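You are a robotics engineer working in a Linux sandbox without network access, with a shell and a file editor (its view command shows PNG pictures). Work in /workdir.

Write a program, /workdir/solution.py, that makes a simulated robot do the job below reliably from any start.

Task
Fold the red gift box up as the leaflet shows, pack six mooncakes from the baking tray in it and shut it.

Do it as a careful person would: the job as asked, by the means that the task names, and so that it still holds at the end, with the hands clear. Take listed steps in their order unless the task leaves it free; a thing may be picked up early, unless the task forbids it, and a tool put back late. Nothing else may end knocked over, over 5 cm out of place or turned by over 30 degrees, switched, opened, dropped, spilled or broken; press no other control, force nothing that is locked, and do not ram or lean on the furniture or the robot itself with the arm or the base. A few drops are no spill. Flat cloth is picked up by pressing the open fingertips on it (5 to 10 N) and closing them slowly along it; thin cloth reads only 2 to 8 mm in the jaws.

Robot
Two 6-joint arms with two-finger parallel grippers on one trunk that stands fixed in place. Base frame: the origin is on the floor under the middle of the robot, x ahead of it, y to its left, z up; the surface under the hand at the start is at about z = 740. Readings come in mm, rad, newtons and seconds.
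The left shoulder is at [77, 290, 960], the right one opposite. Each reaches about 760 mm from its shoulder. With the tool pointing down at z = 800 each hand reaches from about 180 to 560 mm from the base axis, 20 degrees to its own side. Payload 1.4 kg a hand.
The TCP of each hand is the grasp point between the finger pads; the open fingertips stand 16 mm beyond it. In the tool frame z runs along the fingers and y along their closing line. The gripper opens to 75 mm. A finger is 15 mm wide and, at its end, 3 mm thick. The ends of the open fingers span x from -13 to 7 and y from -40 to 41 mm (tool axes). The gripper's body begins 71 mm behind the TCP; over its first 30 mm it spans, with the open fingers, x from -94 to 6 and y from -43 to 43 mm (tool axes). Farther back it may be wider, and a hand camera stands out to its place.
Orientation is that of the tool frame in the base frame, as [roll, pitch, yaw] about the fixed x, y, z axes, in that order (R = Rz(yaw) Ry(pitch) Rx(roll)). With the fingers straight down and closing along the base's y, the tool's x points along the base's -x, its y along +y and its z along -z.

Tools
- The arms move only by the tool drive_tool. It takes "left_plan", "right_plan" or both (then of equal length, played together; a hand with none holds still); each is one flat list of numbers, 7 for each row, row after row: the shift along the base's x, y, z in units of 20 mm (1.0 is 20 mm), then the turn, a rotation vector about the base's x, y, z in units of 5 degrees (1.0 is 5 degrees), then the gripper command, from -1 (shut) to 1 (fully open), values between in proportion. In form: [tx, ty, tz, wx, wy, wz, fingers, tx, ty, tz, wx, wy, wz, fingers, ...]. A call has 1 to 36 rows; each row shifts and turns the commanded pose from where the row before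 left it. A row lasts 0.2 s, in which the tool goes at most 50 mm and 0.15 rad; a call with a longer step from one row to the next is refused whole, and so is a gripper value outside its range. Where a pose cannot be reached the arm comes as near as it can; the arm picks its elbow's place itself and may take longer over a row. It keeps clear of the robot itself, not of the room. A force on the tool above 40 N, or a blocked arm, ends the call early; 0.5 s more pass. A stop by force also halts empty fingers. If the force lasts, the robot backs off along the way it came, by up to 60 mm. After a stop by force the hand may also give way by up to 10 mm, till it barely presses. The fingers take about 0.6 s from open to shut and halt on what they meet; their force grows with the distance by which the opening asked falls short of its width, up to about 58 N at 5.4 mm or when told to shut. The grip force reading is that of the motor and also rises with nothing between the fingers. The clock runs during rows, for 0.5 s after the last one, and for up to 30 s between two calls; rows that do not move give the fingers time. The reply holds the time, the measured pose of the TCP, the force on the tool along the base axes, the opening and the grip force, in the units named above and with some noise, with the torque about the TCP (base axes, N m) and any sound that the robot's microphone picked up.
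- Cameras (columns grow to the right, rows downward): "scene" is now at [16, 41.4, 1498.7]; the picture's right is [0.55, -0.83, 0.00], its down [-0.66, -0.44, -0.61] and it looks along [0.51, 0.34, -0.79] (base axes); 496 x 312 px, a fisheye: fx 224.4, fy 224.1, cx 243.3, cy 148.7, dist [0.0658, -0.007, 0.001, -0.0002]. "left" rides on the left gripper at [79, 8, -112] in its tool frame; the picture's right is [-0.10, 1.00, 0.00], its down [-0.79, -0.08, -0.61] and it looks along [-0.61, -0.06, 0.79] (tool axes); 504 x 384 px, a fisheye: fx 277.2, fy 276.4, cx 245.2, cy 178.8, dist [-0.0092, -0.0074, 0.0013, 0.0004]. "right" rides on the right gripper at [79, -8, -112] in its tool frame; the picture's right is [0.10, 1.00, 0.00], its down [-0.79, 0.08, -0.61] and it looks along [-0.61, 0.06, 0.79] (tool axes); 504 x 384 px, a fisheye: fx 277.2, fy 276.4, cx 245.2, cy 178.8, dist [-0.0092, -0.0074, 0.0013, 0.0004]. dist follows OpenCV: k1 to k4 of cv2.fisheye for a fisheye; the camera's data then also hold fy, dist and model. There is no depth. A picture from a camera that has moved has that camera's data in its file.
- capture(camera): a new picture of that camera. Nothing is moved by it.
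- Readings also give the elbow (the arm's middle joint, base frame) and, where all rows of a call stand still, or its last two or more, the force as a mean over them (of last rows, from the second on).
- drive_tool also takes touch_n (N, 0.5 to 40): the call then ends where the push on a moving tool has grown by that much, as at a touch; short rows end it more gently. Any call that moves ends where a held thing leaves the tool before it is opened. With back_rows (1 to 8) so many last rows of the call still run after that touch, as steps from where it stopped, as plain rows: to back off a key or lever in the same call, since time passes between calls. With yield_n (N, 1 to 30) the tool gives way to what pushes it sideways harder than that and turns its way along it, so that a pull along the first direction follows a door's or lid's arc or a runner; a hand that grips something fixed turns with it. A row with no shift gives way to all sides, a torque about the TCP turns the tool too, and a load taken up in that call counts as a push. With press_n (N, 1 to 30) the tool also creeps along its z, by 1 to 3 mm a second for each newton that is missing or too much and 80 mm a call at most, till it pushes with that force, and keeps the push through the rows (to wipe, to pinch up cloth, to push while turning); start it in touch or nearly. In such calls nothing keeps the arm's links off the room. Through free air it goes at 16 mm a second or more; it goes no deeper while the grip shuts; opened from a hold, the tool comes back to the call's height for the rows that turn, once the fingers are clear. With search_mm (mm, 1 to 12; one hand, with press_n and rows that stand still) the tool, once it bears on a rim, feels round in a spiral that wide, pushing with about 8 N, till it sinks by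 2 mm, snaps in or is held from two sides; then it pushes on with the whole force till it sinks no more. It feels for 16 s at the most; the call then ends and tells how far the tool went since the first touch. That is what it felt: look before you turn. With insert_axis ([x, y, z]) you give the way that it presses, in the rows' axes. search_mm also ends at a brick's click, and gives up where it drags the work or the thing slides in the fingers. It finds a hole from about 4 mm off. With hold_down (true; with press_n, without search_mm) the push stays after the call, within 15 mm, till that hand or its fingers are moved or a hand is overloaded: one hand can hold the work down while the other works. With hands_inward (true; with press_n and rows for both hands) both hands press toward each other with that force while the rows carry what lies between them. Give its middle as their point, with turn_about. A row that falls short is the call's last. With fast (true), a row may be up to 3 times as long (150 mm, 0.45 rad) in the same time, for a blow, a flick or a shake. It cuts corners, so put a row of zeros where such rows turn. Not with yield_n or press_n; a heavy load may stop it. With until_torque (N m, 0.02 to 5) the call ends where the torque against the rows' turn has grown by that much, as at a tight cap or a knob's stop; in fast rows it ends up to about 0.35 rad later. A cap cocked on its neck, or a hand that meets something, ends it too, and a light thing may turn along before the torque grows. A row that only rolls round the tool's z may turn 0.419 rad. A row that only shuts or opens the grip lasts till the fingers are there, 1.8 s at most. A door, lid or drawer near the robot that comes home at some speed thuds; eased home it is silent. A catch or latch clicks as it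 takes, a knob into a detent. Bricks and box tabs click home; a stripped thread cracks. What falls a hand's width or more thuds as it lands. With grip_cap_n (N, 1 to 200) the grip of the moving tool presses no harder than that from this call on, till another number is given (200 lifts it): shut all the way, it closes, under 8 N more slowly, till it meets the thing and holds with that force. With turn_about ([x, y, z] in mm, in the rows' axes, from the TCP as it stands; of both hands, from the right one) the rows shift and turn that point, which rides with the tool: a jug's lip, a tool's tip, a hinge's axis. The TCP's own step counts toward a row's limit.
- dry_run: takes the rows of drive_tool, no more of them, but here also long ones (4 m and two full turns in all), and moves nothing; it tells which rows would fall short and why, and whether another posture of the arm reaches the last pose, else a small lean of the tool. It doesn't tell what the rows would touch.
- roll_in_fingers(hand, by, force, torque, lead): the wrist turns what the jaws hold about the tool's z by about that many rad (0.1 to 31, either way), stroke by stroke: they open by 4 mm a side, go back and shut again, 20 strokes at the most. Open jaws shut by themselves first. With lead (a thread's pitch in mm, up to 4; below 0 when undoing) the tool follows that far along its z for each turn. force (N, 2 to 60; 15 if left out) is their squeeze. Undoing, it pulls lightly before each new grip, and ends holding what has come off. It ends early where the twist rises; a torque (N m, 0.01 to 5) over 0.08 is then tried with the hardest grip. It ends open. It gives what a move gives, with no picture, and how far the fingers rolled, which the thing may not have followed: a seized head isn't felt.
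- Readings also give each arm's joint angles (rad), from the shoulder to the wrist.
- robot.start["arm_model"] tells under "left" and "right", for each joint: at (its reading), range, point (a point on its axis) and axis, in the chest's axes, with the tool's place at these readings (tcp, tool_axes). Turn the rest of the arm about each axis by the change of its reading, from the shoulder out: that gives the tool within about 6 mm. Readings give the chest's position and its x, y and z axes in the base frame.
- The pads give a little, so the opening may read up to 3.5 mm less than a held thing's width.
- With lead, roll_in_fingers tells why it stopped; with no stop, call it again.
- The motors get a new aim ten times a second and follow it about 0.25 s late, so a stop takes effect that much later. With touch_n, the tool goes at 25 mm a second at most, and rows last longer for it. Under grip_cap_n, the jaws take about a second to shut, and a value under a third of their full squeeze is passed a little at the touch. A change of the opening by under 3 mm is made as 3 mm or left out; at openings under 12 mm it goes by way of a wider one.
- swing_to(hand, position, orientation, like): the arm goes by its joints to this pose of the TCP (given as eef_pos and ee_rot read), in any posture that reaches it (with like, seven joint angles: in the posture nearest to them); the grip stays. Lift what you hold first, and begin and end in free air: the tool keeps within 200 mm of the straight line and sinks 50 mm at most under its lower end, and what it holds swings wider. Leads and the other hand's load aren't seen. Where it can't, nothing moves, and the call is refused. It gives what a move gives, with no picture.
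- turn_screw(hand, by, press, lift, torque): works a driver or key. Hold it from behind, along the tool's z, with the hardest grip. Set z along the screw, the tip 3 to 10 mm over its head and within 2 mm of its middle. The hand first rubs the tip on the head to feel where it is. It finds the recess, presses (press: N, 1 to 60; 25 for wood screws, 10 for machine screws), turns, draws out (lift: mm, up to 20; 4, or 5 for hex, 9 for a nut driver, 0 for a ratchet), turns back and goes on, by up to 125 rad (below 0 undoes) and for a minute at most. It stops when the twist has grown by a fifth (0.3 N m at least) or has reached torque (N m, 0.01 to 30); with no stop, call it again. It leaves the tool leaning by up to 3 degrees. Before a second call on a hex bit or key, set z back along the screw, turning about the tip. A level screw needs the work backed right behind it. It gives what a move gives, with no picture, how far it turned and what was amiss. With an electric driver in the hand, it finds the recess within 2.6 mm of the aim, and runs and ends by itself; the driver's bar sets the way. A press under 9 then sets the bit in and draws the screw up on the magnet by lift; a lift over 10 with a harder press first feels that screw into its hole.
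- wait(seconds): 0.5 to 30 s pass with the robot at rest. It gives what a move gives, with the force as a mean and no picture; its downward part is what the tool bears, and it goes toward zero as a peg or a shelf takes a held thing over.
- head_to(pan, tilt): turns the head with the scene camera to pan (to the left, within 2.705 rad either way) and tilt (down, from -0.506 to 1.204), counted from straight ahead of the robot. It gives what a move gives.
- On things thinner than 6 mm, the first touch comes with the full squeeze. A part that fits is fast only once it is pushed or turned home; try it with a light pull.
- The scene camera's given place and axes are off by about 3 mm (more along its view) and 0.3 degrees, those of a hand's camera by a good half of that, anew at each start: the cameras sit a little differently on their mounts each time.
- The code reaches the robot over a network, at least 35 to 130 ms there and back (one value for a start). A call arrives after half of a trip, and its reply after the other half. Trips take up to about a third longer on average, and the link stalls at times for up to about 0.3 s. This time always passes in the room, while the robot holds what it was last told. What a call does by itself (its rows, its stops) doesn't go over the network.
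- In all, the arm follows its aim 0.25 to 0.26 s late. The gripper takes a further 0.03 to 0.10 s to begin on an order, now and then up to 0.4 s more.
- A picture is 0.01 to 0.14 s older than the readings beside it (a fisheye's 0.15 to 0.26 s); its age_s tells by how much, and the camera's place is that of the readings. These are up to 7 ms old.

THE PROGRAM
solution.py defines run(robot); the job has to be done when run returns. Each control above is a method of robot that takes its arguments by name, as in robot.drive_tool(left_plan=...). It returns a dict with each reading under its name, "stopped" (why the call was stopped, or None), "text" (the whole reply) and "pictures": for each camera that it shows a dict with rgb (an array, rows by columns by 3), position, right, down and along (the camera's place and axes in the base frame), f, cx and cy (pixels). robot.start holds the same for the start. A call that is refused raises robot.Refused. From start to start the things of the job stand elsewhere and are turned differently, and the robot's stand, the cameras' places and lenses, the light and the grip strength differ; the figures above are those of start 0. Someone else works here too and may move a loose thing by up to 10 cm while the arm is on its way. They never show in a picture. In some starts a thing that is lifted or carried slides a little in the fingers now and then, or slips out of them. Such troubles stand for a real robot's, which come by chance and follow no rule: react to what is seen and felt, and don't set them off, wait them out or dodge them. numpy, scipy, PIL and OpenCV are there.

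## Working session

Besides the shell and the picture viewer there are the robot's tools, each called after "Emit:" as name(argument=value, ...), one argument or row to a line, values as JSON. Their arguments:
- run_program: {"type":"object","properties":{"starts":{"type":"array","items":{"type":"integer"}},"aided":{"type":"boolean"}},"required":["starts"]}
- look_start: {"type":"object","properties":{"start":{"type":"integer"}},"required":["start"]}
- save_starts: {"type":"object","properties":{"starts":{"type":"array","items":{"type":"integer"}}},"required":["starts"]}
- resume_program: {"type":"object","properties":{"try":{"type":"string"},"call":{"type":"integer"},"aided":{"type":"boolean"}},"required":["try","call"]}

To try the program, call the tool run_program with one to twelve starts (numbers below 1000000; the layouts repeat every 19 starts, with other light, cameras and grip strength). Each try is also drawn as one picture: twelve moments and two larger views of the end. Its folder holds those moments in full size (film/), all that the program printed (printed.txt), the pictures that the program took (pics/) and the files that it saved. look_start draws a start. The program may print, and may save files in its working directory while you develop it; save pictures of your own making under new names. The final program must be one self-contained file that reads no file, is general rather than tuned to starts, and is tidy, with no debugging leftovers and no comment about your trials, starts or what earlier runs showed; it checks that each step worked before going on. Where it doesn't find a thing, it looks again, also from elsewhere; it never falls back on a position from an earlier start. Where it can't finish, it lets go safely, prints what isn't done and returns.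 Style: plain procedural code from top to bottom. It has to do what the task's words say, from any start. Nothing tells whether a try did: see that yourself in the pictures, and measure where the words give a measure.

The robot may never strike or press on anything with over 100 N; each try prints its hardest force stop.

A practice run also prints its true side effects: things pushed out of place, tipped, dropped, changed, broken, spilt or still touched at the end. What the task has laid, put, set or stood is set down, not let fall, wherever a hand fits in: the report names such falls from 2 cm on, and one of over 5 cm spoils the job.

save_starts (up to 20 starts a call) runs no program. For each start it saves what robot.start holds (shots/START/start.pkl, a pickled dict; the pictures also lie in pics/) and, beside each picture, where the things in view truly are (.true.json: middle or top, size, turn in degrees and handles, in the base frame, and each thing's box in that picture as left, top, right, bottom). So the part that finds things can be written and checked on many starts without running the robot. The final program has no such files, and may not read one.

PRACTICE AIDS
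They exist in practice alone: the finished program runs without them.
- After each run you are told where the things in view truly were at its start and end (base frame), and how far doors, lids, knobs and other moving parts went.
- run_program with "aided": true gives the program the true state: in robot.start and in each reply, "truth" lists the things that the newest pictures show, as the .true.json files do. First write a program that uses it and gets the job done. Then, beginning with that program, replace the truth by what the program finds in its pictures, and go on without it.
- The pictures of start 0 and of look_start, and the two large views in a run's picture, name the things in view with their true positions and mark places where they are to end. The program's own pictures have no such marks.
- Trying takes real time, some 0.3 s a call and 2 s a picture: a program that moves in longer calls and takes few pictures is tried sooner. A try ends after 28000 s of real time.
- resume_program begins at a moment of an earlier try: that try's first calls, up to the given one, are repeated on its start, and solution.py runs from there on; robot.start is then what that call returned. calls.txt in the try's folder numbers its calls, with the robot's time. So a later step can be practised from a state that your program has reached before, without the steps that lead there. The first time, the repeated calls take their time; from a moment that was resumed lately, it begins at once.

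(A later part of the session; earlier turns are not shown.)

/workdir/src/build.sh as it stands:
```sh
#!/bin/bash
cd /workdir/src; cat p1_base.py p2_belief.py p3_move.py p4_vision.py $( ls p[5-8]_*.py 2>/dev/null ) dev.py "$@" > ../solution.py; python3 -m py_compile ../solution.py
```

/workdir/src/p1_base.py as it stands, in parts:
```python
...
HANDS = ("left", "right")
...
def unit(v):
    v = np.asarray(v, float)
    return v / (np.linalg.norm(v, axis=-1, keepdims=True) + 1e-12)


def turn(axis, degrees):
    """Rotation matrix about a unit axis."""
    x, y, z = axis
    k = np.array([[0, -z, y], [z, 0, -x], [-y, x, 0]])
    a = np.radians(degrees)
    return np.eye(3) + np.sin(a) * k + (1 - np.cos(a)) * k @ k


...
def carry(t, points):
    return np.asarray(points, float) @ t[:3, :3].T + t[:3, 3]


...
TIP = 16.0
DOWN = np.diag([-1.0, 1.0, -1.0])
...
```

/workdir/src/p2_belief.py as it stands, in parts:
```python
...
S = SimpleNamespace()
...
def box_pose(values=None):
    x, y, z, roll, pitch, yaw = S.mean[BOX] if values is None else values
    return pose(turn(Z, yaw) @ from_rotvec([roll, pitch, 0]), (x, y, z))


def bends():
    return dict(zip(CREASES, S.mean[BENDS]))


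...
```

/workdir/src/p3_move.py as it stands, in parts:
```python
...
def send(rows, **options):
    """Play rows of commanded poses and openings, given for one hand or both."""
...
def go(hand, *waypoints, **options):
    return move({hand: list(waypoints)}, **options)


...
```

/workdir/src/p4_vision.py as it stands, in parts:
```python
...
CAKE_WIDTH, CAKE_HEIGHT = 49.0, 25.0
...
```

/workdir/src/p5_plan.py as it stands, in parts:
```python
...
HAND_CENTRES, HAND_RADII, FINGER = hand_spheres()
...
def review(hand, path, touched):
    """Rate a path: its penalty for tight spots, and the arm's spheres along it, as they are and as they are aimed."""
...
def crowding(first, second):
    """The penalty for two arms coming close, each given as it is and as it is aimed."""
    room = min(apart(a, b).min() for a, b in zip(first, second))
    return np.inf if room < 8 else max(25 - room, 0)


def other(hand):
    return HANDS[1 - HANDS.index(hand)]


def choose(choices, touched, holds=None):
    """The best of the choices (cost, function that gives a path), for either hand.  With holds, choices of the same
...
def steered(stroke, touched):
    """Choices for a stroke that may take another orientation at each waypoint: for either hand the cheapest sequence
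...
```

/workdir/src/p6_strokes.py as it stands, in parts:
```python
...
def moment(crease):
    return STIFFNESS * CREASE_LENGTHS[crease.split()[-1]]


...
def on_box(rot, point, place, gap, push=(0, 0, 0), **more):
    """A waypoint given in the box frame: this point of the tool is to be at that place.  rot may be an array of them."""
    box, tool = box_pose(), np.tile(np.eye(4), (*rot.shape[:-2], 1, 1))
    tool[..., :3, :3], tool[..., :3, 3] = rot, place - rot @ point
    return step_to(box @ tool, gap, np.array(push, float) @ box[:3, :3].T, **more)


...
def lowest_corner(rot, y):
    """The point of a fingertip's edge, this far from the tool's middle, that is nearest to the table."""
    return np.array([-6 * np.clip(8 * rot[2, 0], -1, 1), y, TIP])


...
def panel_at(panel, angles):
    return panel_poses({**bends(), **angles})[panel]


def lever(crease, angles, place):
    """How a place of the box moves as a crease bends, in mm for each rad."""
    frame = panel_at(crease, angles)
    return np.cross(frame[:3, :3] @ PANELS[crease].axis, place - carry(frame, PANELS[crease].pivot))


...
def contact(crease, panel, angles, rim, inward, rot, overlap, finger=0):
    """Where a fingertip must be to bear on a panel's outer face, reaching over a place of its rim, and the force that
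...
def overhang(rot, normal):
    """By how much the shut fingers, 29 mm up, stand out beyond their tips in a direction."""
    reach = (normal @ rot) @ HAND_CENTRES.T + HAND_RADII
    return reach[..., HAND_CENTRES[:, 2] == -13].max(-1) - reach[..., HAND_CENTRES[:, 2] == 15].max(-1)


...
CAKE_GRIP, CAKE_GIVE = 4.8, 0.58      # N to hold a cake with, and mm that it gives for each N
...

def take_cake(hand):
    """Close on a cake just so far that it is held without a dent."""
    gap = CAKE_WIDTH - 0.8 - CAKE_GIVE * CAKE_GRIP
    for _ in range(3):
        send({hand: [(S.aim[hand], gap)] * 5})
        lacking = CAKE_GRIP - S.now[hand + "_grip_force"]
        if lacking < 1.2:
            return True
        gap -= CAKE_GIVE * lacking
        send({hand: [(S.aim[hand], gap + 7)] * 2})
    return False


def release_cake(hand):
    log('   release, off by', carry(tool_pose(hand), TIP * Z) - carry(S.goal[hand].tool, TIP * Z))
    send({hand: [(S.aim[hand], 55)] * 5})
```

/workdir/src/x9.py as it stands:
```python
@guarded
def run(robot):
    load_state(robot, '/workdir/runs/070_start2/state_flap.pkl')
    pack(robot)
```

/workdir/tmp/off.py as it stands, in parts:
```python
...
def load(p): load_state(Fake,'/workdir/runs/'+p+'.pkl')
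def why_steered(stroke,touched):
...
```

Emit:
resume_program(
  try="070_start2",
  call=333,
  aided=true,
)

```text
start 2: the program ran to its end; ended at 935 s after 108 calls; force stops 0; side effects: mooncake broken; picture: runs/073_start2/film.png
truly, at the start (base frame, mm): red gift box middle [438.0, 181.0, 741.0], turned -72.0 degrees; mooncake middle [402.0, -154.0, 756.0], turned 135.0 degrees; red gift box inside top [439.0, 182.0, 743.0], turned -72.0 degrees; mooncake middle [322.0, -145.0, 756.0], turned 101.0 degrees; mooncake middle [410.0, -74.0, 756.0], turned 118.0 degrees; mooncake middle [330.0, -66.0, 756.0], turned 84.0 degrees; mooncake middle [489.0, -82.0, 756.0], turned 152.0 degrees; mooncake middle [481.0, -162.0, 756.0], turned 169.0 degrees; baking tray middle [406.0, -114.0, 746.0], turned -96.0 degrees; red gift box inner wall middle [289.0, 133.0, 741.0], turned to -0.0 degrees (shut 90.0, open 0.0); red gift box wall top middle [315.0, 142.0, 741.0], turned to -0.0 degrees (shut 90.0, open 0.0); red gift box front wall middle [341.0, 150.0, 741.0], turned to -0.0 degrees (shut 90.0, open 0.0); red gift box right front ear middle [379.0, 30.0, 741.0], turned to -0.0 degrees (shut 90.0, open 0.0); red gift box left front ear middle [302.0, 270.0, 741.0], turned to -0.0 degrees (shut 90.0, open 0.0); red gift box right side middle [476.0, 61.0, 741.0], turned to 0.0 degrees (shut 90.0, open 0.0); yellow t-shirt middle [616.0, -312.0, 752.0], its own corners (two of the hem, then the upper outer ends) [[491.0, -241.0, 742.0], [504.0, -238.0, 752.0], [592.0, -322.0, 756.0], [597.0, -338.0, 745.0]], the middle of its top edge [518.0, -383.0, 749.0], 25% lying open
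truly, at the end (base frame, mm): red gift box middle [337.0, 125.0, 741.0], turned -60.0 degrees; mooncake middle [279.0, 162.0, 755.0], turned 44.0 degrees; red gift box inside top [338.0, 126.0, 743.0], turned -60.0 degrees; mooncake middle [337.0, 58.0, 755.0], turned 129.0 degrees; mooncake middle [329.0, 190.0, 755.0], turned -47.0 degrees; mooncake middle [358.0, 140.0, 755.0], turned -19.0 degrees; mooncake middle [387.0, 87.0, 755.0], turned -164.0 degrees; mooncake middle [481.0, -162.0, 756.0], turned 169.0 degrees; red gift box left lid wing middle [440.0, 291.0, 822.0], turned to 101.6 degrees (shut 90.0, open 0.0); red gift box left side middle [287.0, 213.0, 766.0], turned to 90.7 degrees (shut 90.0, open 0.0); red gift box left back ear middle [364.0, 225.0, 766.0], turned to 89.0 degrees (shut 90.0, open 0.0); red gift box lid flap middle [548.0, 246.0, 862.0], turned to 49.1 degrees (shut 90.0, open 0.0); red gift box lid middle [492.0, 214.0, 805.0], turned to -0.6 degrees (shut 90.0, open 0.0); baking tray middle [406.0, -114.0, 746.0], turned -96.0 degrees; red gift box left front ear middle [237.0, 151.0, 766.0], turned to 89.6 degrees (shut 90.0, open 0.0); red gift box back wall middle [422.0, 173.0, 755.0], turned to 32.2 degrees (shut 90.0, open 0.0)
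truly, parts that move: red gift box inner wall turns from 90 (shut) to 0 (open) degrees: -0 at the start, -0 to 97.4 on the way, 97.3 at the end; red gift box wall top turns from 90 (shut) to 0 (open) degrees: -0 at the start, -0 to 81.7 on the way, 81.7 at the end; red gift box front wall turns from 90 (shut) to 0 (open) degrees: -0 at the start, -0 to 89.5 on the way, 89.5 at the end; red gift box right front ear turns from 90 (shut) to 0 (open) degrees: -0 at the start, -0 to 89.6 on the way, 89.6 at the end; red gift box left front ear turns from 90 (shut) to 0 (open) degrees: -0 at the start, -0 to 89.6 on the way, 89.6 at the end; red gift box right side turns from 90 (shut) to 0 (open) degrees: 0 at the start, 0 to 88.9 on the way, 88.9 at the end; red gift box left lid wing turns from 90 (shut) to 0 (open) degrees: 101.6 at the start, 101.6 to 101.6 on the way, 101.6 at the end; red gift box left side turns from 90 (shut) to 0 (open) degrees: 91.1 at the start, 90.7 to 91.1 on the way, 90.7 at the end
```

```bash
cd /workdir; d=$(ls -d runs/* | tail -1); grep -E "PLAN|release|^cakes|gap 4[0-9]|stopped|STATE|Failed" $d/log.txt | sed 's/| .*//' | cut -c1-150 | tail -50
```

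```text
#345 t=770 l tip [-32.6  60.7  72.5] e [-0.   0.   0.5] [] F [-0.2 -0.2  1.8] gap 46.0 5.7  
#346 t=773 l tip [-32.9  61.3  10.3] e [-0.3  0.6 -0.7] [] F [-1.5 -0.3  2.6] gap 46.0 6.0  
   release, off by [-0.6  0.4 -0.7]
cakes [[-30, 55], [-145, -233], [-33, -214], [32, -260], [-15, -326], [-79, -280]]
PLAN    4 cake l (-32, 0) z[-0.1 -0.1 -1. ]x[-0.9 -0.5  0.1]
#359 t=793 l tip [ -33.2 -210.2   14.5] e 0  F [-1.1  0.6 -0.3] gap 45.4 6.7 stopped in row 2 (left hand): the held thing left the tool; the commanded
   release, off by [-0.2  0.2 -0.8]
cakes [[-30, 55], [-145, -233], [-33, -214], [32, -260], [-15, -325], [-79, -279]]
PLAN    4 cake l (-32, -60) z[-0.1 -0.1 -1. ]x[-0.9 -0.5  0.1]
#375 t=822 l tip [ -33.2 -210.1   13.3] e [-0.1 -0.3  0.7] [] F [0.2 0.2 1.5] gap 45.8 5.2  
#376 t=824 l tip [-33.8 -57.9  72.8] e [-1.2  2.6 -3.3] [] F [ 2.3 -3.6 -1.8] gap 45.8 4.7  
#378 t=826 l tip [-33.  -59.3  70.7] e [-0.4  1.2 -1.3] [] F [-2.9  3.3 -0.4] gap 45.8 4.1  
#379 t=827 l tip [-32.9 -58.8  69.8] e [-0.3  1.7 -2.2] [] F [-1.4  1.4 -0.6] gap 45.8 4.6  
#380 t=828 l tip [-33.5 -59.1  69. ] e [-0.9  1.4 -3.1] [] F [ 0.8 -2.1 -1.5] gap 45.8 4.3  
#381 t=829 l tip [-34.2 -58.5  68.9] e [-1.6  2.1 -3.2] [] F [-0.3  0.7 -1.7] gap 45.8 5.0  
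#382 t=830 l tip [-32.8 -60.6  71.7] e [-0.1 -0.  -0.3] [] F [-0.4 -0.2 -2.1] gap 45.8 5.0  
#383 t=832 l tip [-33.3 -59.1  10.3] e [-0.7  1.5 -0.8] [] F [-0.1  0.4  2.1] gap 45.8 4.5  
   release, off by [-1.3  0.9 -0.8]
cakes [[-30, 56], [-31, -63], [-145, -232], [31, -260], [-15, -325], [-80, -279]]
PLAN   18 cake l (28, 60) z[ 0.3 -0.5 -0.8]x[-0.4  0.7 -0.5]
PLAN   18 cake l (28, 60) z[-0.3 -0.4 -0.8]x[ 0.5  0.7 -0.5]
#394 t=854 l tip [ -23.9 -250.2   12.9] e 0  F [ 1.1  0.2 -0.3] gap 45.1 0.0 stopped in row 2 (left hand): the held thing left the tool; the commanded
#396 t=857 l tip [ -24.1 -250.3   12.8] e 0  F [-0.2 -0.3 -0.4] gap 41.4 5.6  
#397 t=863 l tip [28.6 62.4 74.6] e [-2.2  0.8 -2.3] [] F [ 0.3 -3.9 -2.2] gap 41.4 5.5  
#399 t=864 l tip [30.4 62.  71.7] e [-0.3  0.4 -1.2] [] F [-0.3  2.1  0.5] gap 41.4 5.5  
#400 t=865 l tip [31.3 59.9 73.8] e [ 0.6 -1.6  0.9] [] F [-0.7 -0.2 -0.7] gap 41.4 5.7  
#401 t=866 l tip [31.1 60.9 72.3] e [ 0.3 -0.7 -0.6] [] F [-0.2 -1.5 -1. ] gap 41.4 5.7  
#402 t=868 l tip [30.3 64.2 10.6] e [-0.5  2.6 -1.4] [] F [-1.3  0.4  2. ] gap 41.4 5.2  
   release, off by [-1.7  2.  -1.4]
cakes [[-29, 56], [-31, -63], [28, 55], [-146, -232], [-17, -326], [-81, -279]]
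PLAN    3 cake l (28, 0) z[ 0. -0. -1.]x[-1.  -0.2 -0. ]
#415 t=890 l tip [-146.1 -228.9   12.2] e [ 0.3  0.1 -0.3] [] F [-0.6 -2.6  2.1] gap 46.0 5.1  
#416 t=895 l tip [28.7  2.2 73.6] e [ 0.7  2.2 -2.4] [] F [ 0.2 -4.5 -1.4] gap 46.0 5.5  
#418 t=896 l tip [27.4  0.5 70.1] e [-0.6  0.5 -1.9] [] F [ 0.6 -2.1 -0.3] gap 46.0 5.5  
#419 t=897 l tip [27.5  0.5 71.5] e [-0.5  0.5 -0.5] [] F [ 0.6 -2.2 -0.3] gap 46.0 5.8  
#420 t=899 l tip [27.3  1.3 10.7] e [-0.7  1.3 -0.3] [] F [-1.8  0.5  0.5] gap 46.0 5.2  
   release, off by [-1.3  0.8 -0.3]
cakes [[-28, 56], [-31, -63], [29, 55], [29, -3], [-83, -278], [-19, -325]]
PLAN   13 cake r (28, -60) z[ 0.3 -0.1 -1. ]x[-0.9  0.2 -0.3]
#429 t=916 r tip [ -82.  -274.7   12.3] e [-0.9  0.1 -0.4] [] F [-0.3  0.2  2.4] gap 46.4 4.0  
#430 t=919 r tip [ 27.5 -58.7  76.2] e [-1.5  0.1 -0. ] [] F [-7.6 -2.8 -0.6] gap 46.4 4.7  
#432 t=920 r tip [ 28.6 -58.4  70. ] e [-0.5  0.4 -2.2] [] F [1.9 1.  0.4] gap 46.4 4.3  
#433 t=921 r tip [ 27.6 -59.4  68.4] e [-1.4 -0.7 -3.8] [] F [ 2.8  0.8 -0.9] gap 46.4 4.4  
#434 t=922 r tip [ 26.6 -59.3  68.6] e [-2.5 -0.5 -3.7] [] F [-0.   0.6 -2.2] gap 46.4 4.2  
#435 t=924 r tip [ 29.5 -58.5  73.9] e [0.4 0.2 1.6] [] F [-3.7 -2.2 -1.1] gap 46.4 4.0  
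#436 t=925 r tip [ 27.6 -59.2  69.8] e [-1.4 -0.5 -2.4] [] F [ 1.1  0.1 -1. ] gap 46.4 3.8  
#437 t=927 r tip [ 27.4 -59.3  11. ] e [-1.6 -0.6 -0.2] [] F [0.5 0.1 0.9] gap 46.4 3.6  
   release, off by [-1.1 -1.3 -0.2]
cakes [[-28, 55], [-30, -64], [29, 54], [29, -4], [28, -64], [-15, -327]]
STATE packed after call 441
```

```bash
cd /workdir; d=$(ls -d runs/* | tail -1); grep -E "^#(34[1-4]|35[6-9]|36[01]|39[0-6]) " $d/log.txt | sed 's/| box.*\]//' | cut -c1-260; sed -n '394p;359p' $d/calls.txt | cut -c1-300
```

```text
#341 t=764 l tip [-100.2 -162.7   13.4] e [0.  1.  0.8] [] F [-0.2  2.7  1. ] gap 65.9 0.0   rs=89 
#342 t=765 l tip [-101.  -162.3   13.3] e [-0.7  1.4  0.7] [] F [-0.6  1.4  2.4] gap 46.0 5.9   rs=89 
#343 t=769 l tip [-32.8  61.   75. ] e [-0.3  0.3 -1. ] [] F [ 2.1 -4.8 -2.3] gap 46.0 5.3   rs=89 
#344 look left n=188 ok=0.82 chi=2 box [333.3 128.1  29.7]   rs=89
#356 t=789 l tip [ -33.5 -208.4   42. ] e [-0.4  1.4 -2.6] [] F [ 1.7 -3.4 -0.4] gap 65.9 0.0   rs=89 rfe=90 rw=98 
#357 t=790 l tip [ -34.2 -208.5   42.3] e [-1.1  1.3 -2.3] [] F [-0.5 -1.9 -0.9] gap 65.9 0.0   rs=89 rfe=90 rw=98 
#358 t=792 l tip [ -33.5 -210.5   14.4] e [-0.4 -0.7  1.8] [] F [ 1.8 -3.3 -0.1] gap 65.9 0.0   rs=89 rfe=90 rw=98 
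#359 t=793 l tip [ -33.2 -210.2   14.5] e 0  F [-1.1  0.6 -0.3] gap 45.4 6.7 stopped in row 2 (left hand): the held thing left the tool; the commanded pose is now the measured one 
#360 t=797 l tip [-33.4   1.7  73.2] e [-0.7  1.2 -2.8] [] F [ 1.8 -4.  -1.3] gap 66.4 0.1   rfe=90 rs=89 
#361 look left n=176 ok=0.84 chi=1 box [333.1 127.   29.7]   rs=89
#390 t=849 l tip [ -23.1 -248.8   89. ] e [-2.  -0.6  0.6] [] F [-1.5  2.4  0.5] gap 71.8 0.0   rs=89 rw=98 
#392 t=851 l tip [ -23.2 -250.2   46. ] e [0.5 0.5 0.5] [] F [-2.8  6.7 -0.3] gap 65.9 0.1   rs=89 rfe=90 rw=98 
#393 t=852 l tip [ -23.3 -250.5   15.1] e [0.4 0.2 1.7] [] F [-0.2  0.3  1.4] gap 65.9 0.0   rs=89 rfe=90 rw=98 
#394 t=854 l tip [ -23.9 -250.2   12.9] e 0  F [ 1.1  0.2 -0.3] gap 45.1 0.0 stopped in row 2 (left hand): the held thing left the tool; the commanded pose is now the measured one 
#395 t=855 l tip [ -24.1 -250.2   12.8] e 0  F [-0.1  0.2  0.3] gap 50.2 0.0   rs=89 rfe=90 rw=98 
#396 t=857 l tip [ -24.1 -250.3   12.8] e 0  F [-0.2 -0.3 -0.4] gap 41.4 5.6   rs=89 rfe=90 rw=98 
359 793.4 s drive_tool
394 854.0 s drive_tool
```

View /workdir/runs/073_start2/film.png

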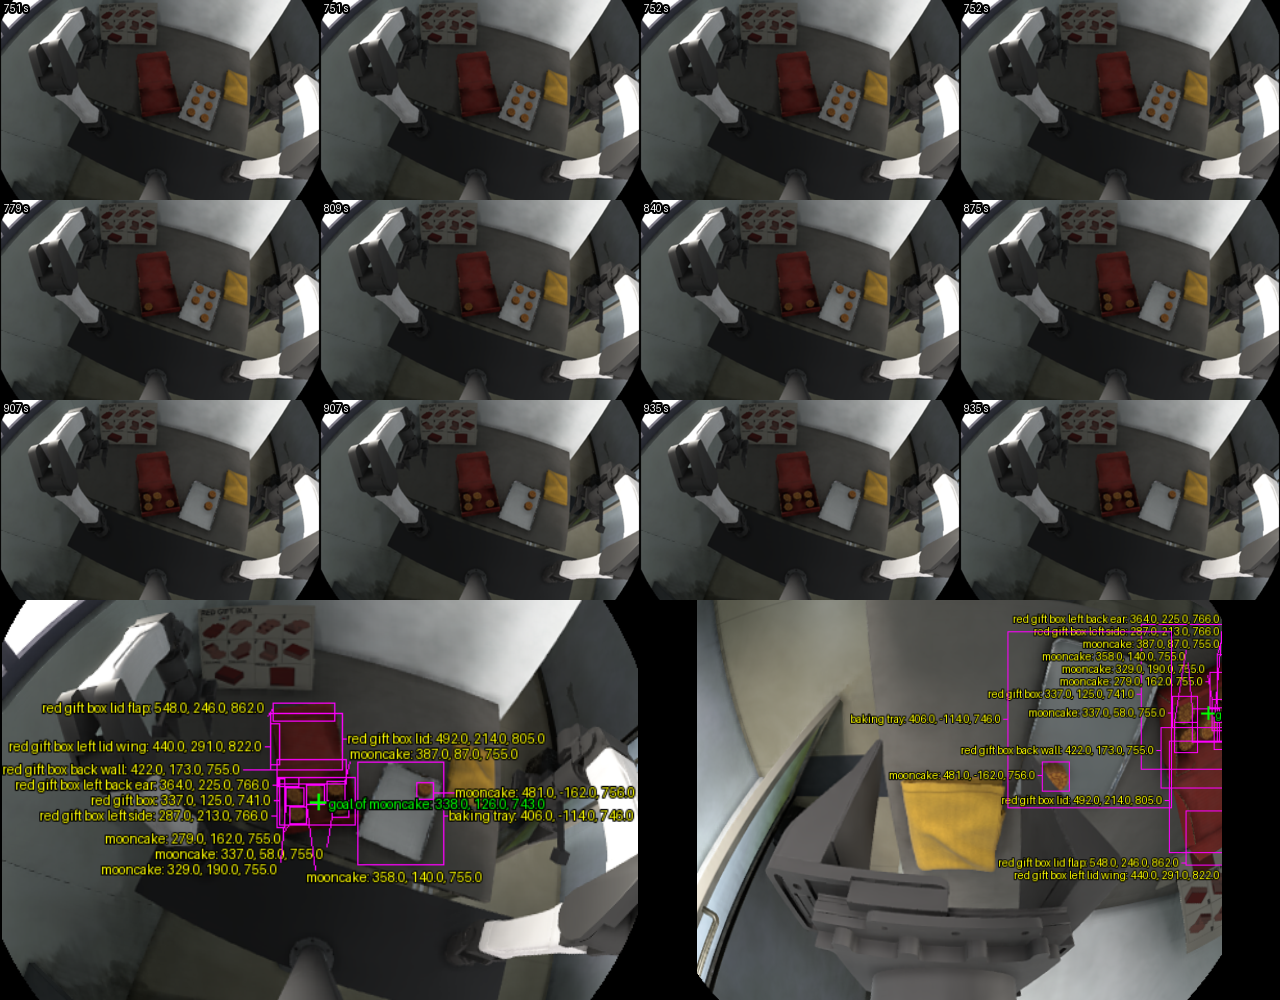

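```bash
cd /workdir/src; python3 - <<'E'
s=open('p6_strokes.py').read()
a=s.index("def take_cake"); b=s.index("def release_cake")
s=s[:a]+'''def take_cake(hand):
    """Close on a cake step by step, just so far that it is held without a dent."""
    gap = CAKE_WIDTH - 0.8 - CAKE_GIVE * CAKE_GRIP
    closed = send({hand: [(S.aim[hand], gap + 3.3 * more) for more in (4, 3, 3, 2, 2, 1, 1, 1, 0, 0, 0)]})
    return closed and S.now[hand + "_grip_force"] > 2


'''+s[b:]
open('p6_strokes.py','w').write(s)
E
./build.sh xc.py x9.py
```

```text
(no output)
```

Emit:
resume_program(
  try="070_start2",
  call=333,
  aided=true,
)

```text
start 2: the program ran to its end; ended at 951 s after 115 calls; force stops 0; side effects: none; picture: runs/074_start2/film.png
truly, at the start (base frame, mm): red gift box middle [438.0, 181.0, 741.0], turned -72.0 degrees; mooncake middle [402.0, -154.0, 756.0], turned 135.0 degrees; red gift box inside top [439.0, 182.0, 743.0], turned -72.0 degrees; mooncake middle [322.0, -145.0, 756.0], turned 101.0 degrees; mooncake middle [410.0, -74.0, 756.0], turned 118.0 degrees; mooncake middle [330.0, -66.0, 756.0], turned 84.0 degrees; mooncake middle [489.0, -82.0, 756.0], turned 152.0 degrees; mooncake middle [481.0, -162.0, 756.0], turned 169.0 degrees; baking tray middle [406.0, -114.0, 746.0], turned -96.0 degrees; red gift box inner wall middle [289.0, 133.0, 741.0], turned to -0.0 degrees (shut 90.0, open 0.0); red gift box wall top middle [315.0, 142.0, 741.0], turned to -0.0 degrees (shut 90.0, open 0.0); red gift box front wall middle [341.0, 150.0, 741.0], turned to -0.0 degrees (shut 90.0, open 0.0); red gift box right front ear middle [379.0, 30.0, 741.0], turned to -0.0 degrees (shut 90.0, open 0.0); red gift box left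 front ear middle [302.0, 270.0, 741.0], turned to -0.0 degrees (shut 90.0, open 0.0); red gift box right side middle [476.0, 61.0, 741.0], turned to 0.0 degrees (shut 90.0, open 0.0); yellow t-shirt middle [616.0, -312.0, 752.0], its own corners (two of the hem, then the upper outer ends) [[491.0, -241.0, 742.0], [504.0, -238.0, 752.0], [592.0, -322.0, 756.0], [597.0, -338.0, 745.0]], the middle of its top edge [518.0, -383.0, 749.0], 25% lying open
truly, at the end (base frame, mm): red gift box middle [338.0, 124.0, 741.0], turned -61.0 degrees; mooncake middle [279.0, 161.0, 755.0], turned 44.0 degrees; red gift box inside top [339.0, 125.0, 743.0], turned -61.0 degrees; mooncake middle [308.0, 109.0, 755.0], turned 48.0 degrees; mooncake middle [336.0, 56.0, 755.0], turned -167.0 degrees; mooncake middle [330.0, 190.0, 755.0], turned -69.0 degrees; mooncake middle [358.0, 139.0, 755.0], turned -99.0 degrees; mooncake middle [390.0, 85.0, 755.0], turned -132.0 degrees; red gift box left lid wing middle [442.0, 290.0, 822.0], turned to 101.6 degrees (shut 90.0, open 0.0); red gift box left side middle [288.0, 212.0, 766.0], turned to 91.1 degrees (shut 90.0, open 0.0); red gift box left back ear middle [366.0, 224.0, 765.0], turned to 89.0 degrees (shut 90.0, open 0.0); red gift box lid flap middle [549.0, 244.0, 862.0], turned to 49.1 degrees (shut 90.0, open 0.0); red gift box lid middle [494.0, 212.0, 805.0], turned to -0.6 degrees (shut 90.0, open 0.0); baking tray middle [406.0, -114.0, 746.0], turned -96.0 degrees; red gift box left front ear middle [238.0, 150.0, 765.0], turned to 89.6 degrees (shut 90.0, open 0.0); red gift box back wall middle [422.0, 172.0, 755.0], turned to 32.2 degrees (shut 90.0, open 0.0)
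truly, parts that move: red gift box inner wall turns from 90 (shut) to 0 (open) degrees: -0 at the start, -0 to 97.4 on the way, 97.3 at the end; red gift box wall top turns from 90 (shut) to 0 (open) degrees: -0 at the start, -0 to 81.7 on the way, 81.7 at the end; red gift box front wall turns from 90 (shut) to 0 (open) degrees: -0 at the start, -0 to 89.5 on the way, 89.5 at the end; red gift box right front ear turns from 90 (shut) to 0 (open) degrees: -0 at the start, -0 to 89.6 on the way, 89.6 at the end; red gift box left front ear turns from 90 (shut) to 0 (open) degrees: -0 at the start, -0 to 89.6 on the way, 89.6 at the end; red gift box right side turns from 90 (shut) to 0 (open) degrees: 0 at the start, 0 to 88.9 on the way, 88.9 at the end; red gift box left lid wing turns from 90 (shut) to 0 (open) degrees: 101.6 at the start, 101.6 to 101.6 on the way, 101.6 at the end; red gift box left side turns from 90 (shut) to 0 (open) degrees: 91.1 at the start, 91.1 to 91.1 on the way, 91.1 at the end
```

```bash
cd /workdir; d=$(ls -d runs/* | tail -1); grep -E "PLAN|release|^cakes|^off|gap 4[0-9]|stopped|STATE|Failed" $d/log.txt | sed 's/| .*//' | grep -vE "tip \[[^]]* [67][0-9]\.[0-9 ]\]" | cut -c1-150 | tail -50
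```

```text
PLAN    8 cake l (-32, 60) z[-0.1  0.  -1. ]x[-1.   0.2  0.1]
off [ 4.8 -1.5  0. ]
#343 t=768 l tip [-100.6 -162.    11.4] e [-0.3  1.  -1.1] [] F [-0.1  0.9  1.9] gap 46.0 6.0  
#348 t=776 l tip [-33.1  61.   10.3] e [-0.6  0.4 -0.8] [] F [0.8 0.9 1.3] gap 46.0 5.1  
   release, off by [-0.7  0.  -0.8]
cakes [[-30, 55], [-145, -232], [-33, -214], [31, -260], [-15, -325], [-80, -279]]
PLAN    4 cake l (-32, 0) z[-0.1 -0.1 -1. ]x[-0.9 -0.5  0.1]
off [ 6.5  1.  -0. ]
#359 t=796 l tip [ -34.6 -208.6   11.3] e [-1.4  1.2 -1.3] [] F [-1.3  2.3  1.2] gap 45.8 4.3  
#363 t=803 l tip [-32.6   1.7  10.7] e [ 0.   1.2 -0.4] [] F [-0.3  2.1  2.7] gap 45.8 4.8  
   release, off by [-0.6  1.1 -0.4]
cakes [[-30, 55], [-30, -4], [-145, -233], [32, -260], [-15, -325], [-79, -279]]
PLAN   12 cake r (-32, -60) z[ 0.1  0.  -1. ]x[-1.  -0.  -0.1]
off [ 1.5 -0.1  0. ]
#376 t=824 r tip [  33.1 -253.7   10.8] e [-0.6  0.9 -1.8] [] F [2.1 0.3 1.3] gap 46.2 3.9  
#382 t=834 r tip [-32.4 -58.4  11.9] e [-1.   1.1  0.8] [] F [ 1.2 -0.6  1.3] gap 46.2 3.7  
   release, off by [-1.4  0.4  0.8]
cakes [[-30, 55], [-30, -4], [-32, -64], [-145, -233], [-15, -325], [-79, -279]]
PLAN   18 cake l (28, 60) z[ 0. -0. -1.]x[-0.9 -0.3 -0. ]
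off [3.4 1.2 0. ]
#393 t=855 l tip [-144.5 -228.7   12.9] e [-0.5  0.1  0.4] [] F [-0.6  2.9  2.1] gap 46.0 5.3  
#399 t=867 l tip [26.8 61.1 10.5] e [-1.2  1.1 -0.5] [] F [-0.1 -1.2  1.2] gap 46.0 5.4  
   release, off by [-1.6  0.3 -0.5]
cakes [[-30, 56], [-31, -3], [-33, -63], [29, 56], [-82, -278], [-18, -325]]
PLAN    8 cake r (28, 0) z[ 0.3 -0.  -1. ]x[-0.9  0.2 -0.3]
off [12.1 24.9  0. ]
PLAN    8 cake r (28, 0) z[ 0.  -0.3 -1. ]x[-0.2  0.9 -0.3]
off [10.  21.1 -0. ]
PLAN    8 cake r (28, 0) z[ 0.  -0.3 -1. ]x[-0.2  0.9 -0.3]
off [ 0.1 -0.   0. ]
#415 t=898 r tip [ -42.9 -245.8   11.5] e [-2.7  0.1 -1.3] [] F [-1.4 -0.   2.6] gap 46.0 3.9  
#423 t=910 r tip [29.2  2.3 17.5] e [-0.   1.3  6.3] [] F [1.2 1.6 2.4] gap 46.0 3.7  
   release, off by [-0.6  1.1  6.3]
cakes [[-30, 54], [-30, -5], [-32, -65], [29, 54], [28, -4], [-14, -326]]
PLAN   13 cake r (28, -60) z[ 0.3 -0.  -1. ]x[-0.9  0.2 -0.3]
off [ 6.  0. -0.]
#436 t=932 r tip [ -12.  -319.5   13.6] e [-1.7  1.8  0.9] [] F [-1.5  1.1  1.2] gap 45.8 4.4  
#444 t=944 r tip [ 28.1 -58.9  13.1] e [-0.9 -0.2  1.9] [] F [-1.1 -0.1  1.4] gap 45.8 4.9  
   release, off by [-0.7 -0.6  1.9]
cakes [[-30, 55], [-30, -5], [-32, -64], [29, 55], [28, -3], [29, -66]]
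STATE packed after call 448
```

```bash
cd /workdir/src; cat >> p6_strokes.py <<'E'


LID_OVER = {"back": 90, "lid": 62}
TUCK = [(63, 76), (65, 92), (67, 105), (71, 106), (75, 105), (78, 103)]      # angles of lid and flap
TUCK_STEPS = len(TUCK) + 8


def lid_path(v, rots):
    """Swing back wall and lid over with a fingertip on the flap, push the flap in behind the front wall, and press
    the lid home."""
    rots, start = iter(rots), bends()
    loose = start["flap"] + 10

    def at(crease, back, lid, flap, share=1, away=0, up=0, **more):
        rot, angles = next(rots), {"back": back, "lid": lid, "flap": flap}
        tip, push = contact(crease, "flap", angles, (311, v), -X, rot, 16)
        normal = panel_at("flap", angles)[:3, 2]
        if crease == "flap":
            arms = [lever(name, angles, carry(panel_at("flap", angles), (295, v, 0))) for name in ("lid", "flap")]
            push = np.linalg.solve([*arms, Y], [moment("lid"), moment("flap") * min((flap - start["flap"]) / 45, 1), 0]) + 0 * push
        cost = (np.maximum(overhang(rot, normal) + 3, 0) / (1.8 if lid > 30 else 7)) ** 2
        return on_box(rot, TIP * Z, tip - away * unit(push * (1, 1, 0.2)) + up * Z, 0, share * push, angles=angles, cost=cost, **more)

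    def on_top(z, lid, down=0, **more):
        return on_box(next(rots), TIP * Z, np.array([-50, v, z]), 0, -down * Z, angles={"back": 90, "lid": lid, "flap": 103 if lid < 90 else 92}, **more)
    first = start["back"], start["lid"], start["flap"]
    path = [at("back", *first, 0, 14, up, speed=speed) for up, speed in ((70, 140), (35, 140), (0, 70))]
    path += [at("back", back, start["lid"] + 6 * t, start["flap"] + 10 * t, t, speed=70, guessed=t > 0)
             for t, back in zip(np.linspace(0, 1, 6), np.linspace(start["back"], 90, 6))]
    path += [at("lid", 90, lid, loose, speed=70, guessed=True) for lid in np.linspace(start["lid"] + 6, LID_OVER["lid"], 6)[1:]]
    path += [at("flap", 90, lid, flap, speed=40, guessed=True) for lid, flap in TUCK]
    path += [at("flap", 90, *TUCK[-1], 0, away, up, speed=60) for away, up in ((6, 2), (20, 6), (22, 40))]
    return path + [on_top(90, 78), on_top(53, 90, speed=40), on_top(53, 90, 14, speed=40, then=partial(keep_still, seconds=4)),
                   on_top(53, 90), on_top(100, 90, speed=60)]


def prop_path(v, rot, angles):
    """Stand the shut fingers firmly on the table, so that they touch the back wall from behind."""
    foot = lowest_corner(rot, 0)
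    centres = (HAND_CENTRES - foot) @ rot.T
    reach = (HAND_RADII - centres[:, 0])[centres[:, 2] < 54].max()

    def at(back, z, push=(0, 0, 0), **more):
        return on_box(rot, foot, np.array([78 + reach + back, v, z]), 0, push, angles=angles, **more)
    return [at(20, 90), at(12, 25), at(3, 9, speed=60, then=settle), at(0, 0, speed=30), at(0, 0, -18 * Z, speed=60)]


def props(v, angles):
    """Ways to prop the back wall."""
    leans = [(0, 0)] + [(lean, way) for lean in (12, 24, 36, 48) for way in range(0, 360, 30)]
    return [(abs(aside) / 8 + (lean / 16) ** 2, partial(prop_path, v + aside, turn(turn(Z, way)[0], lean) @ turn(Z, spin) @ DOWN, angles))
            for aside in (0, -25, 25, -50, 50) for lean, way in leans for spin in range(0, 360, 30)]
E
cat >> p7_steps.py <<'E'


def lid_plan():
    touched, best = ("table", "flap", "lid", "top", "inner"), (np.inf, None, None, None)
    for v in (0, 35, -35):
        for cost, stroke in steered(partial(lid_path, v), touched):
            if any(review(hand, stroke(), touched) for hand in HANDS):
                total, hand, _, prop = choose([(cost + abs(v) / 12, lambda: stroke()[-TUCK_STEPS:])], touched, props(v, {**LID_OVER, "flap": 60}))
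                if hand and total < best[0] and review(hand, stroke(), touched):
                    best = (total, hand, stroke, prop)
    return best
E
./build.sh xc.py x9.py; cd ../tmp; cat > t8.py <<'E'
exec(open('/workdir/tmp/off.py').read())
load('074_start2/state_packed')
for lid,flap in TUCK+[(90,90)]:
    f=panel_at('flap',dict(back=90,lid=lid,flap=flap)); print(lid,flap,'tip',carry(f,(311,0,0)),'contact',carry(f,(295,0,0)),'crease',carry(f,(270,0,0)))
print('inner top edge', carry(panel_at('inner',{}),(-132.4,0,0)), carry(panel_at('inner',{}),(-179,0,0)))
touched=("table", "flap", "lid", "top", "inner")
for pose_ in [(332,128,30),(380,130,30),(380,150,10),(350,100,0),(400,100,-10)]:
    S.mean[[0,1,5]]=pose_; S.blocks={}; S.things={k:v for k,v in S.things.items() if k=='tray'}
    print(pose_); why_steered(partial(lid_path,0),touched)
    t=time.time(); b=lid_plan(); print(b[0],b[1],time.time()-t)
    if b[1]:
        R=box_pose()[:3,:3].T
        print(b[2].args[0],[(R@p.tool[:3,2]).round(1).tolist() for p in b[2]()][2::4]); print(b[3].args[0],b[3].args[1][:,2].round(1),b[3].args[1][:,0].round(1))
E
OMP_NUM_THREADS=1 python3 t8.py
```

```text
63 76 tip [-80.1   0.   86.3] contact [-69.6   0.   98.3] crease [-53.2   0.  117.2]
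65 92 tip [-71.7   0.   74.5] contact [-65.4   0.   89.3] crease [-55.7   0.  112.3]
67 105 tip [-63.5   0.   66.7] contact [-61.3   0.   82.5] crease [-57.8   0.  107.3]
71 106 tip [-63.6   0.   56.8] contact [-62.7   0.   72.8] crease [-61.4   0.   97.8]
75 105 tip [-64.4   0.   47. ] contact [-64.4   0.   63. ] crease [-64.4   0.   88. ]
78 103 tip [-65.4   0.   39.7] contact [-65.7   0.   55.7] crease [-66.1   0.   80.7]
90 90 tip [-69.3   0.    9.7] contact [-69.3   0.   25.7] crease [-69.3   0.   50.7]
inner top edge [-67.8   0.   51.7] [-66.8   0.    5.1]
(332, 128, 30)
     left 321/321 365/365 392/399 407/420 431/441 451/457 490/492 520/520 552/552 577/577 610/630 618/678 578/718 484/711 405/651 277/542 135/436 96/392 76/367 37/369 39/371 24/372 64/363 589/805 433/854 433/854 433/854 608/797
     right 0/0 0/0 0/0 0/0 2/2 26/26 89/90 151/165 215/271 243/339 266/407 283/467 290/515 282/562 264/546 201/497 113/409 78/362 62/341 33/338 43/338 33/339 49/337 312/556 245/585 245/585 245/585 308/544
41.12945534043509 left 25.50399160385132
-35 [[-0.2, -0.7, -0.6], [-0.3, -0.6, -0.8], [-0.5, -0.5, -0.8], [0.0, -0.3, -0.9], [0.3, -0.2, -0.9], [0.2, -0.3, -0.9], [-0.3, -0.4, -0.9]]
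-85 [ 0.4  0.6 -0.7] [-0.9  0.1 -0.4]
(380, 130, 30)
     left 221/221 251/251 270/275 296/308 346/356 387/393 427/429 466/466 502/502 548/548 582/582 643/643 632/663 577/695 489/634 368/525 241/427 198/381 184/366 92/365 119/361 104/365 171/349 680/768 578/802 578/802 578/802 678/754
     right 0/0 0/0 0/0 0/0 0/0 3/3 34/34 104/104 172/187 227/265 266/333 310/411 337/476 339/521 323/512 281/480 188/401 137/355 122/336 83/332 97/335 84/334 116/330 338/496 310/516 310/516 310/516 336/489
inf None 18.389861583709717
(380, 150, 10)
     left 134/134 157/157 177/182 203/210 266/276 342/351 397/399 454/454 500/500 550/550 595/595 664/664 696/724 619/741 541/683 403/562 247/434 187/374 160/349 88/340 107/333 79/333 163/343 693/790 618/847 618/847 618/847 700/781
     right 0/0 0/0 0/0 0/0 0/0 10/10 51/51 105/105 164/174 197/237 235/306 248/358 256/413 254/449 231/429 180/382 102/319 68/289 58/274 28/269 32/271 19/275 32/268 270/434 253/453 253/453 253/453 273/430
29.51507260423274 left 24.619980096817017
-35 [[0.3, -0.4, -0.9], [0.2, -0.5, -0.9], [0.0, -0.5, -0.9], [0.2, -0.5, -0.9], [0.4, -0.2, -0.9], [0.6, -0.3, -0.8], [0.2, -0.5, -0.9]]
-85 [ 0.3  0.5 -0.8] [-1.   0.1 -0.3]
(350, 100, 0)
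     left 133/133 158/158 178/183 204/210 265/274 342/351 398/400 453/453 501/501 549/549 584/596 621/669 612/721 544/743 471/684 330/564 167/436 102/378 70/345 32/336 30/333 5/332 65/346 597/792 482/848 482/848 482/848 609/784
     right 5/5 7/7 10/11 22/23 62/64 109/114 173/175 260/260 297/326 307/373 300/409 294/452 279/483 255/511 215/482 142/414 46/335 28/298 21/285 5/282 6/284 0/291 1/280 310/536 254/567 254/567 254/567 313/526
36.400165505878064 left 19.38981294631958
-35 [[0.3, -0.4, -0.9], [0.0, -0.6, -0.8], [-0.2, -0.6, -0.8], [0.0, -0.5, -0.9], [0.3, -0.4, -0.9], [0.3, -0.4, -0.9], [-0.2, -0.6, -0.8]]
-85 [ 0.3  0.5 -0.8] [-1.   0.1 -0.3]
(400, 100, -10)
     left 32/32 58/58 68/68 97/97 164/166 229/234 306/307 377/377 442/442 491/491 553/553 614/614 674/684 640/732 593/694 472/587 313/453 236/387 215/364 137/360 159/358 134/350 208/357 699/745 658/797 658/797 658/797 697/730
     right 0/0 2/2 4/4 8/9 38/40 83/88 149/151 207/207 254/254 274/288 306/345 309/389 315/432 289/454 257/431 190/371 112/301 81/272 77/264 34/262 34/259 26/259 43/251 348/474 316/488 316/488 316/488 348/467
29.561844836366678 left 37.05777359008789
-35 [[0.6, -0.2, -0.8], [0.2, -0.5, -0.9], [0.0, -0.5, -0.9], [0.2, -0.5, -0.9], [0.3, -0.4, -0.9], [0.5, -0.6, -0.6], [0.5, -0.5, -0.8]]
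-35 [ 0.   0.4 -0.9] [ 0.5 -0.8 -0.4]
```

```bash
cd /workdir/src; python3 - <<'E'
s=open('p6_strokes.py').read()
a=s.index("LID_OVER =")
s=s[:a]+'''HANDED_OVER = 34      # the lid's angle at which one hand takes it from the other
TUCK = [(63, 76), (65, 92), (67, 105), (71, 106), (75, 105), (78, 103)]      # angles of lid and flap


def on_flap(rots, v, crease, back, lid, flap, share=1, away=0, up=0, **more):
    """A waypoint with a fingertip on the flap's outer face, bending a crease.  To bend the flap itself, the fingertip
    also has to keep the lid down by friction."""
    rot, angles = next(rots), {"back": back, "lid": lid, "flap": flap}
    tip, push = contact(crease, "flap", angles, (311, v), -X, rot, 16)
    frame = panel_at("flap", angles)
    if crease == "flap":
        arms = [lever(name, angles, carry(frame, (295, v, 0))) for name in ("lid", "flap")]
        push = np.linalg.solve([*arms, Y], [moment("lid"), moment("flap") * min((flap - S.flap_rest) / 45, 1), 0]) + 0 * push
    cost = (np.maximum(overhang(rot, frame[:3, 2]) + 3, 0) / (1.8 if lid > 25 else 7)) ** 2
    return on_box(rot, TIP * Z, tip - away * unit(push * (1, 1, 0.2 + 0.8 * (lid > 25))) + up * Z, 0, share * push, angles=angles, cost=cost, **more)


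def swing_path(v, start, rots):
    """Hook the flap, and pull the back wall upright and the lid over.  The last two waypoints let go."""
    at, (back, lid, flap) = partial(on_flap, iter(rots), v), start
    path = [at("back", *start, 0, 14, up, speed=speed) for up, speed in ((70, 140), (35, 140), (0, 70))]
    path += [at("back", back + t * (90 - back), lid + 6 * t, flap + 10 * t, t, speed=70, guessed=t > 0) for t in np.linspace(0, 1, 6)]
    path += [at("lid", 90, angle, flap + 10, speed=70, guessed=True) for angle in np.linspace(lid + 6, HANDED_OVER, 3)[1:]]
    return path + [at("lid", 90, HANDED_OVER + 4, flap + 10, 0, away) for away in (22, 50)]


def tuck_path(v, rots):
    """Take the lid over by its flap and lower it, push the flap in behind the front wall, and press the lid home.
    After the fourth waypoint the back wall has to be propped."""
    rots = iter(rots)
    at, loose = partial(on_flap, rots, v), S.flap_rest + 10

    def on_top(z, lid, down=0, **more):
        return on_box(next(rots), TIP * Z, np.array([-50, v, z]), 0, -down * Z, angles={"back": 90, "lid": lid, "flap": 103 if lid < 90 else 92}, **more)
    path = [at("lid", 90, HANDED_OVER, loose, 0, away, speed=speed) for away, speed in ((55, 140), (18, 90), (0, 40))]
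    path += [at("lid", 90, lid, loose, speed=60, guessed=True) for lid in (HANDED_OVER + 4, 46, 54, 62)]
    path += [at("flap", 90, lid, flap, speed=40, guessed=True) for lid, flap in TUCK]
    path += [at("flap", 90, *TUCK[-1], 0, away, up, speed=60) for away, up in ((6, 2), (20, 6), (22, 40))]
    return path + [on_top(90, 78), on_top(53, 90, speed=40), on_top(53, 90, 14, speed=40, then=partial(keep_still, seconds=4)),
                   on_top(53, 90), on_top(100, 90, speed=60)]


def prop_path(v, rot):
    """Stand the shut fingers firmly on the table, so that they touch the top of the back wall from behind, at v."""
    foot = lowest_corner(rot, 0)
    centres = (HAND_CENTRES - foot) @ rot.T
    reach = np.where(centres[:, 2] < 54, HAND_RADII - centres[:, 0], -np.inf)
    place = np.array([78 + reach.max(), v - centres[reach.argmax(), 1], 0])

    def at(back, z, push=(0, 0, 0), **more):
        return on_box(rot, foot, place + (back, 0, z), 0, push, angles={"back": 90, "lid": HANDED_OVER + 4, "flap": S.flap_rest + 10}, **more)
    return [at(30, 70), at(16, 20), at(10, 8, speed=60), at(0, 8, speed=30, then=settle), at(0, 0, speed=30), at(0, 0, -18 * Z, speed=60)]


def props(v):
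    """Ways to prop the back wall."""
    leans = [(0, 0)] + [(lean, way) for lean in (12, 24, 36) for way in range(0, 360, 30)]
    return [(abs(aside) / 4 + (lean / 16) ** 2, partial(prop_path, v + aside, turn(turn(Z, way)[0], lean) @ turn(Z, spin) @ DOWN))
            for aside in (0, -15, 15) for lean, way in leans for spin in range(0, 360, 30)]
'''
open('p6_strokes.py','w').write(s)
s=open('p7_steps.py').read()
a=s.index("def lid_plan")
s=s[:a]+'''LID_TOUCHED = ("table", "flap", "lid", "top", "inner")


def lid_plan(v=0, w=60):
    start = [bends()[name] for name in ("back", "lid", "flap")]
    S.flap_rest = start[2]
    cost, hand, tuck, prop = choose(steered(partial(tuck_path, v), LID_TOUCHED), LID_TOUCHED, props(v))
    if hand is None:
        return cost, None, None, None, None
    waiting = review(hand, tuck()[:4], LID_TOUCHED).spheres
    best = (np.inf, None)
    for more, swing in steered(partial(swing_path, w * S.arm[other(hand)].side, start), LID_TOUCHED):
        work, end = (review(other(hand), part, LID_TOUCHED) for part in (swing(), swing()[-4:]))
        if work:
            best = min(best, (more + work.penalty + crowding(end.spheres, waiting), swing), key=lambda b: b[0])
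    return cost + best[0], hand, best[1], tuck, prop
'''
open('p7_steps.py','w').write(s)
E
./build.sh xc.py x9.py; cd ../tmp; cat > t8.py <<'E'
exec(open('/workdir/tmp/off.py').read())
load('074_start2/state_packed')
for pose_,v,w in [((332,128,30),0,60),((332,128,30),-20,70),((332,128,30),20,70),((380,130,30),0,60),((380,150,10),0,60),((340,130,50),0,60)]:
    S.mean[[0,1,5]]=pose_; S.blocks={}; S.things={k:v for k,v in S.things.items() if k=='tray'}
    t=time.time(); b=lid_plan(v,w); print(pose_,v,w,round(b[0],1),b[1],round(time.time()-t))
    if b[1]:
        R=box_pose()[:3,:3].T
        if b[2]: print('   swing',[(R@p.tool[:3,2]).round(1).tolist() for p in b[2]()][2::3])
        print('   tuck',[(R@p.tool[:3,2]).round(1).tolist() for p in b[3]()][2::3]); print('   prop',b[4].args[0],b[4].args[1][:,2].round(1),b[4].args[1][:,0].round(1))
E
OMP_NUM_THREADS=1 python3 t8.py
```

```text
Traceback (most recent call last):
  File "/workdir/tmp/t8.py", line 5, in <module>
    t=time.time(); b=lid_plan(v,w); print(pose_,v,w,round(b[0],1),b[1],round(time.time()-t))
                     ~~~~~~~~^^^^^
  File "<string>", line 1587, in lid_plan
  File "<string>", line 902, in crowding
  File "<string>", line 902, in <genexpr>
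  File "<string>", line 849, in apart
ValueError: operands could not be broadcast together with shapes (9,90,1) (7,1,90) 
```

```bash
cd /workdir/src; sed -i 's/    waiting = review(hand, tuck()\[:4\], LID_TOUCHED).spheres/    waiting = [spheres[-1:] for spheres in review(hand, tuck()[:3], LID_TOUCHED).spheres]/' p7_steps.py; ./build.sh xc.py x9.py; cd ../tmp; OMP_NUM_THREADS=1 python3 t8.py
```

```text
(332, 128, 30) 0 60 20.9 right 5
   swing [[0.0, -0.2, -1.0], [0.0, -0.2, -1.0], [0.0, -0.2, -1.0], [-0.2, -0.1, -1.0]]
   tuck [[0.0, 0.6, -0.8], [-0.0, 0.5, -0.9], [0.3, 0.4, -0.9], [0.3, 0.4, -0.9], [0.3, 0.6, -0.8], [0.2, 0.6, -0.8], [0.2, 0.7, -0.6]]
   prop 0 [-0.4 -0.2 -0.9] [-0.9  0.   0.4]
(332, 128, 30) -20 70 inf None 3
(332, 128, 30) 20 70 23.7 right 5
   swing [[0.0, -0.5, -0.9], [-0.2, -0.5, -0.9], [-0.5, -0.6, -0.6], [-0.6, -0.3, -0.8]]
   tuck [[-0.0, 0.5, -0.9], [-0.0, 0.5, -0.9], [0.3, 0.4, -0.9], [0.3, 0.4, -0.9], [0.2, 0.5, -0.9], [-0.0, 0.5, -0.9], [0.0, 0.6, -0.8]]
   prop 20 [-0.4 -0.2 -0.9] [-0.9  0.   0.4]
(380, 130, 30) 0 60 25.5 right 5
   swing [[0.2, -0.5, -0.9], [0.0, -0.6, -0.8], [0.0, -0.6, -0.8], [0.0, -0.6, -0.8]]
   tuck [[0.2, 0.6, -0.8], [0.2, 0.6, -0.8], [0.3, 0.4, -0.9], [0.3, 0.4, -0.9], [0.3, 0.6, -0.8], [0.3, 0.6, -0.8], [0.3, 0.7, -0.6]]
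   prop 0 [-0.4 -0.2 -0.9] [-0.8 -0.5  0.4]
(380, 150, 10) 0 60 38.8 right 6
   swing [[0.4, -0.2, -0.9], [0.3, -0.4, -0.9], [0.2, -0.6, -0.8], [0.2, -0.6, -0.8]]
   tuck [[-0.0, 0.6, -0.8], [-0.0, 0.5, -0.9], [0.3, 0.4, -0.9], [0.5, 0.5, -0.8], [0.5, 0.5, -0.8], [0.2, 0.6, -0.8], [-0.0, 0.6, -0.8]]
   prop 15 [-0.2 -0.4 -0.9] [-0.5  0.8 -0.2]
(340, 130, 50) 0 60 inf right 5
   tuck [[0.2, 0.1, -1.0], [0.2, 0.1, -1.0], [0.2, 0.1, -1.0], [0.2, 0.1, -1.0], [0.2, 0.1, -1.0], [0.3, 0.2, -0.9], [0.3, 0.2, -0.9]]
   prop 0 [-0.4 -0.2 -0.9] [-0.9  0.   0.4]
```

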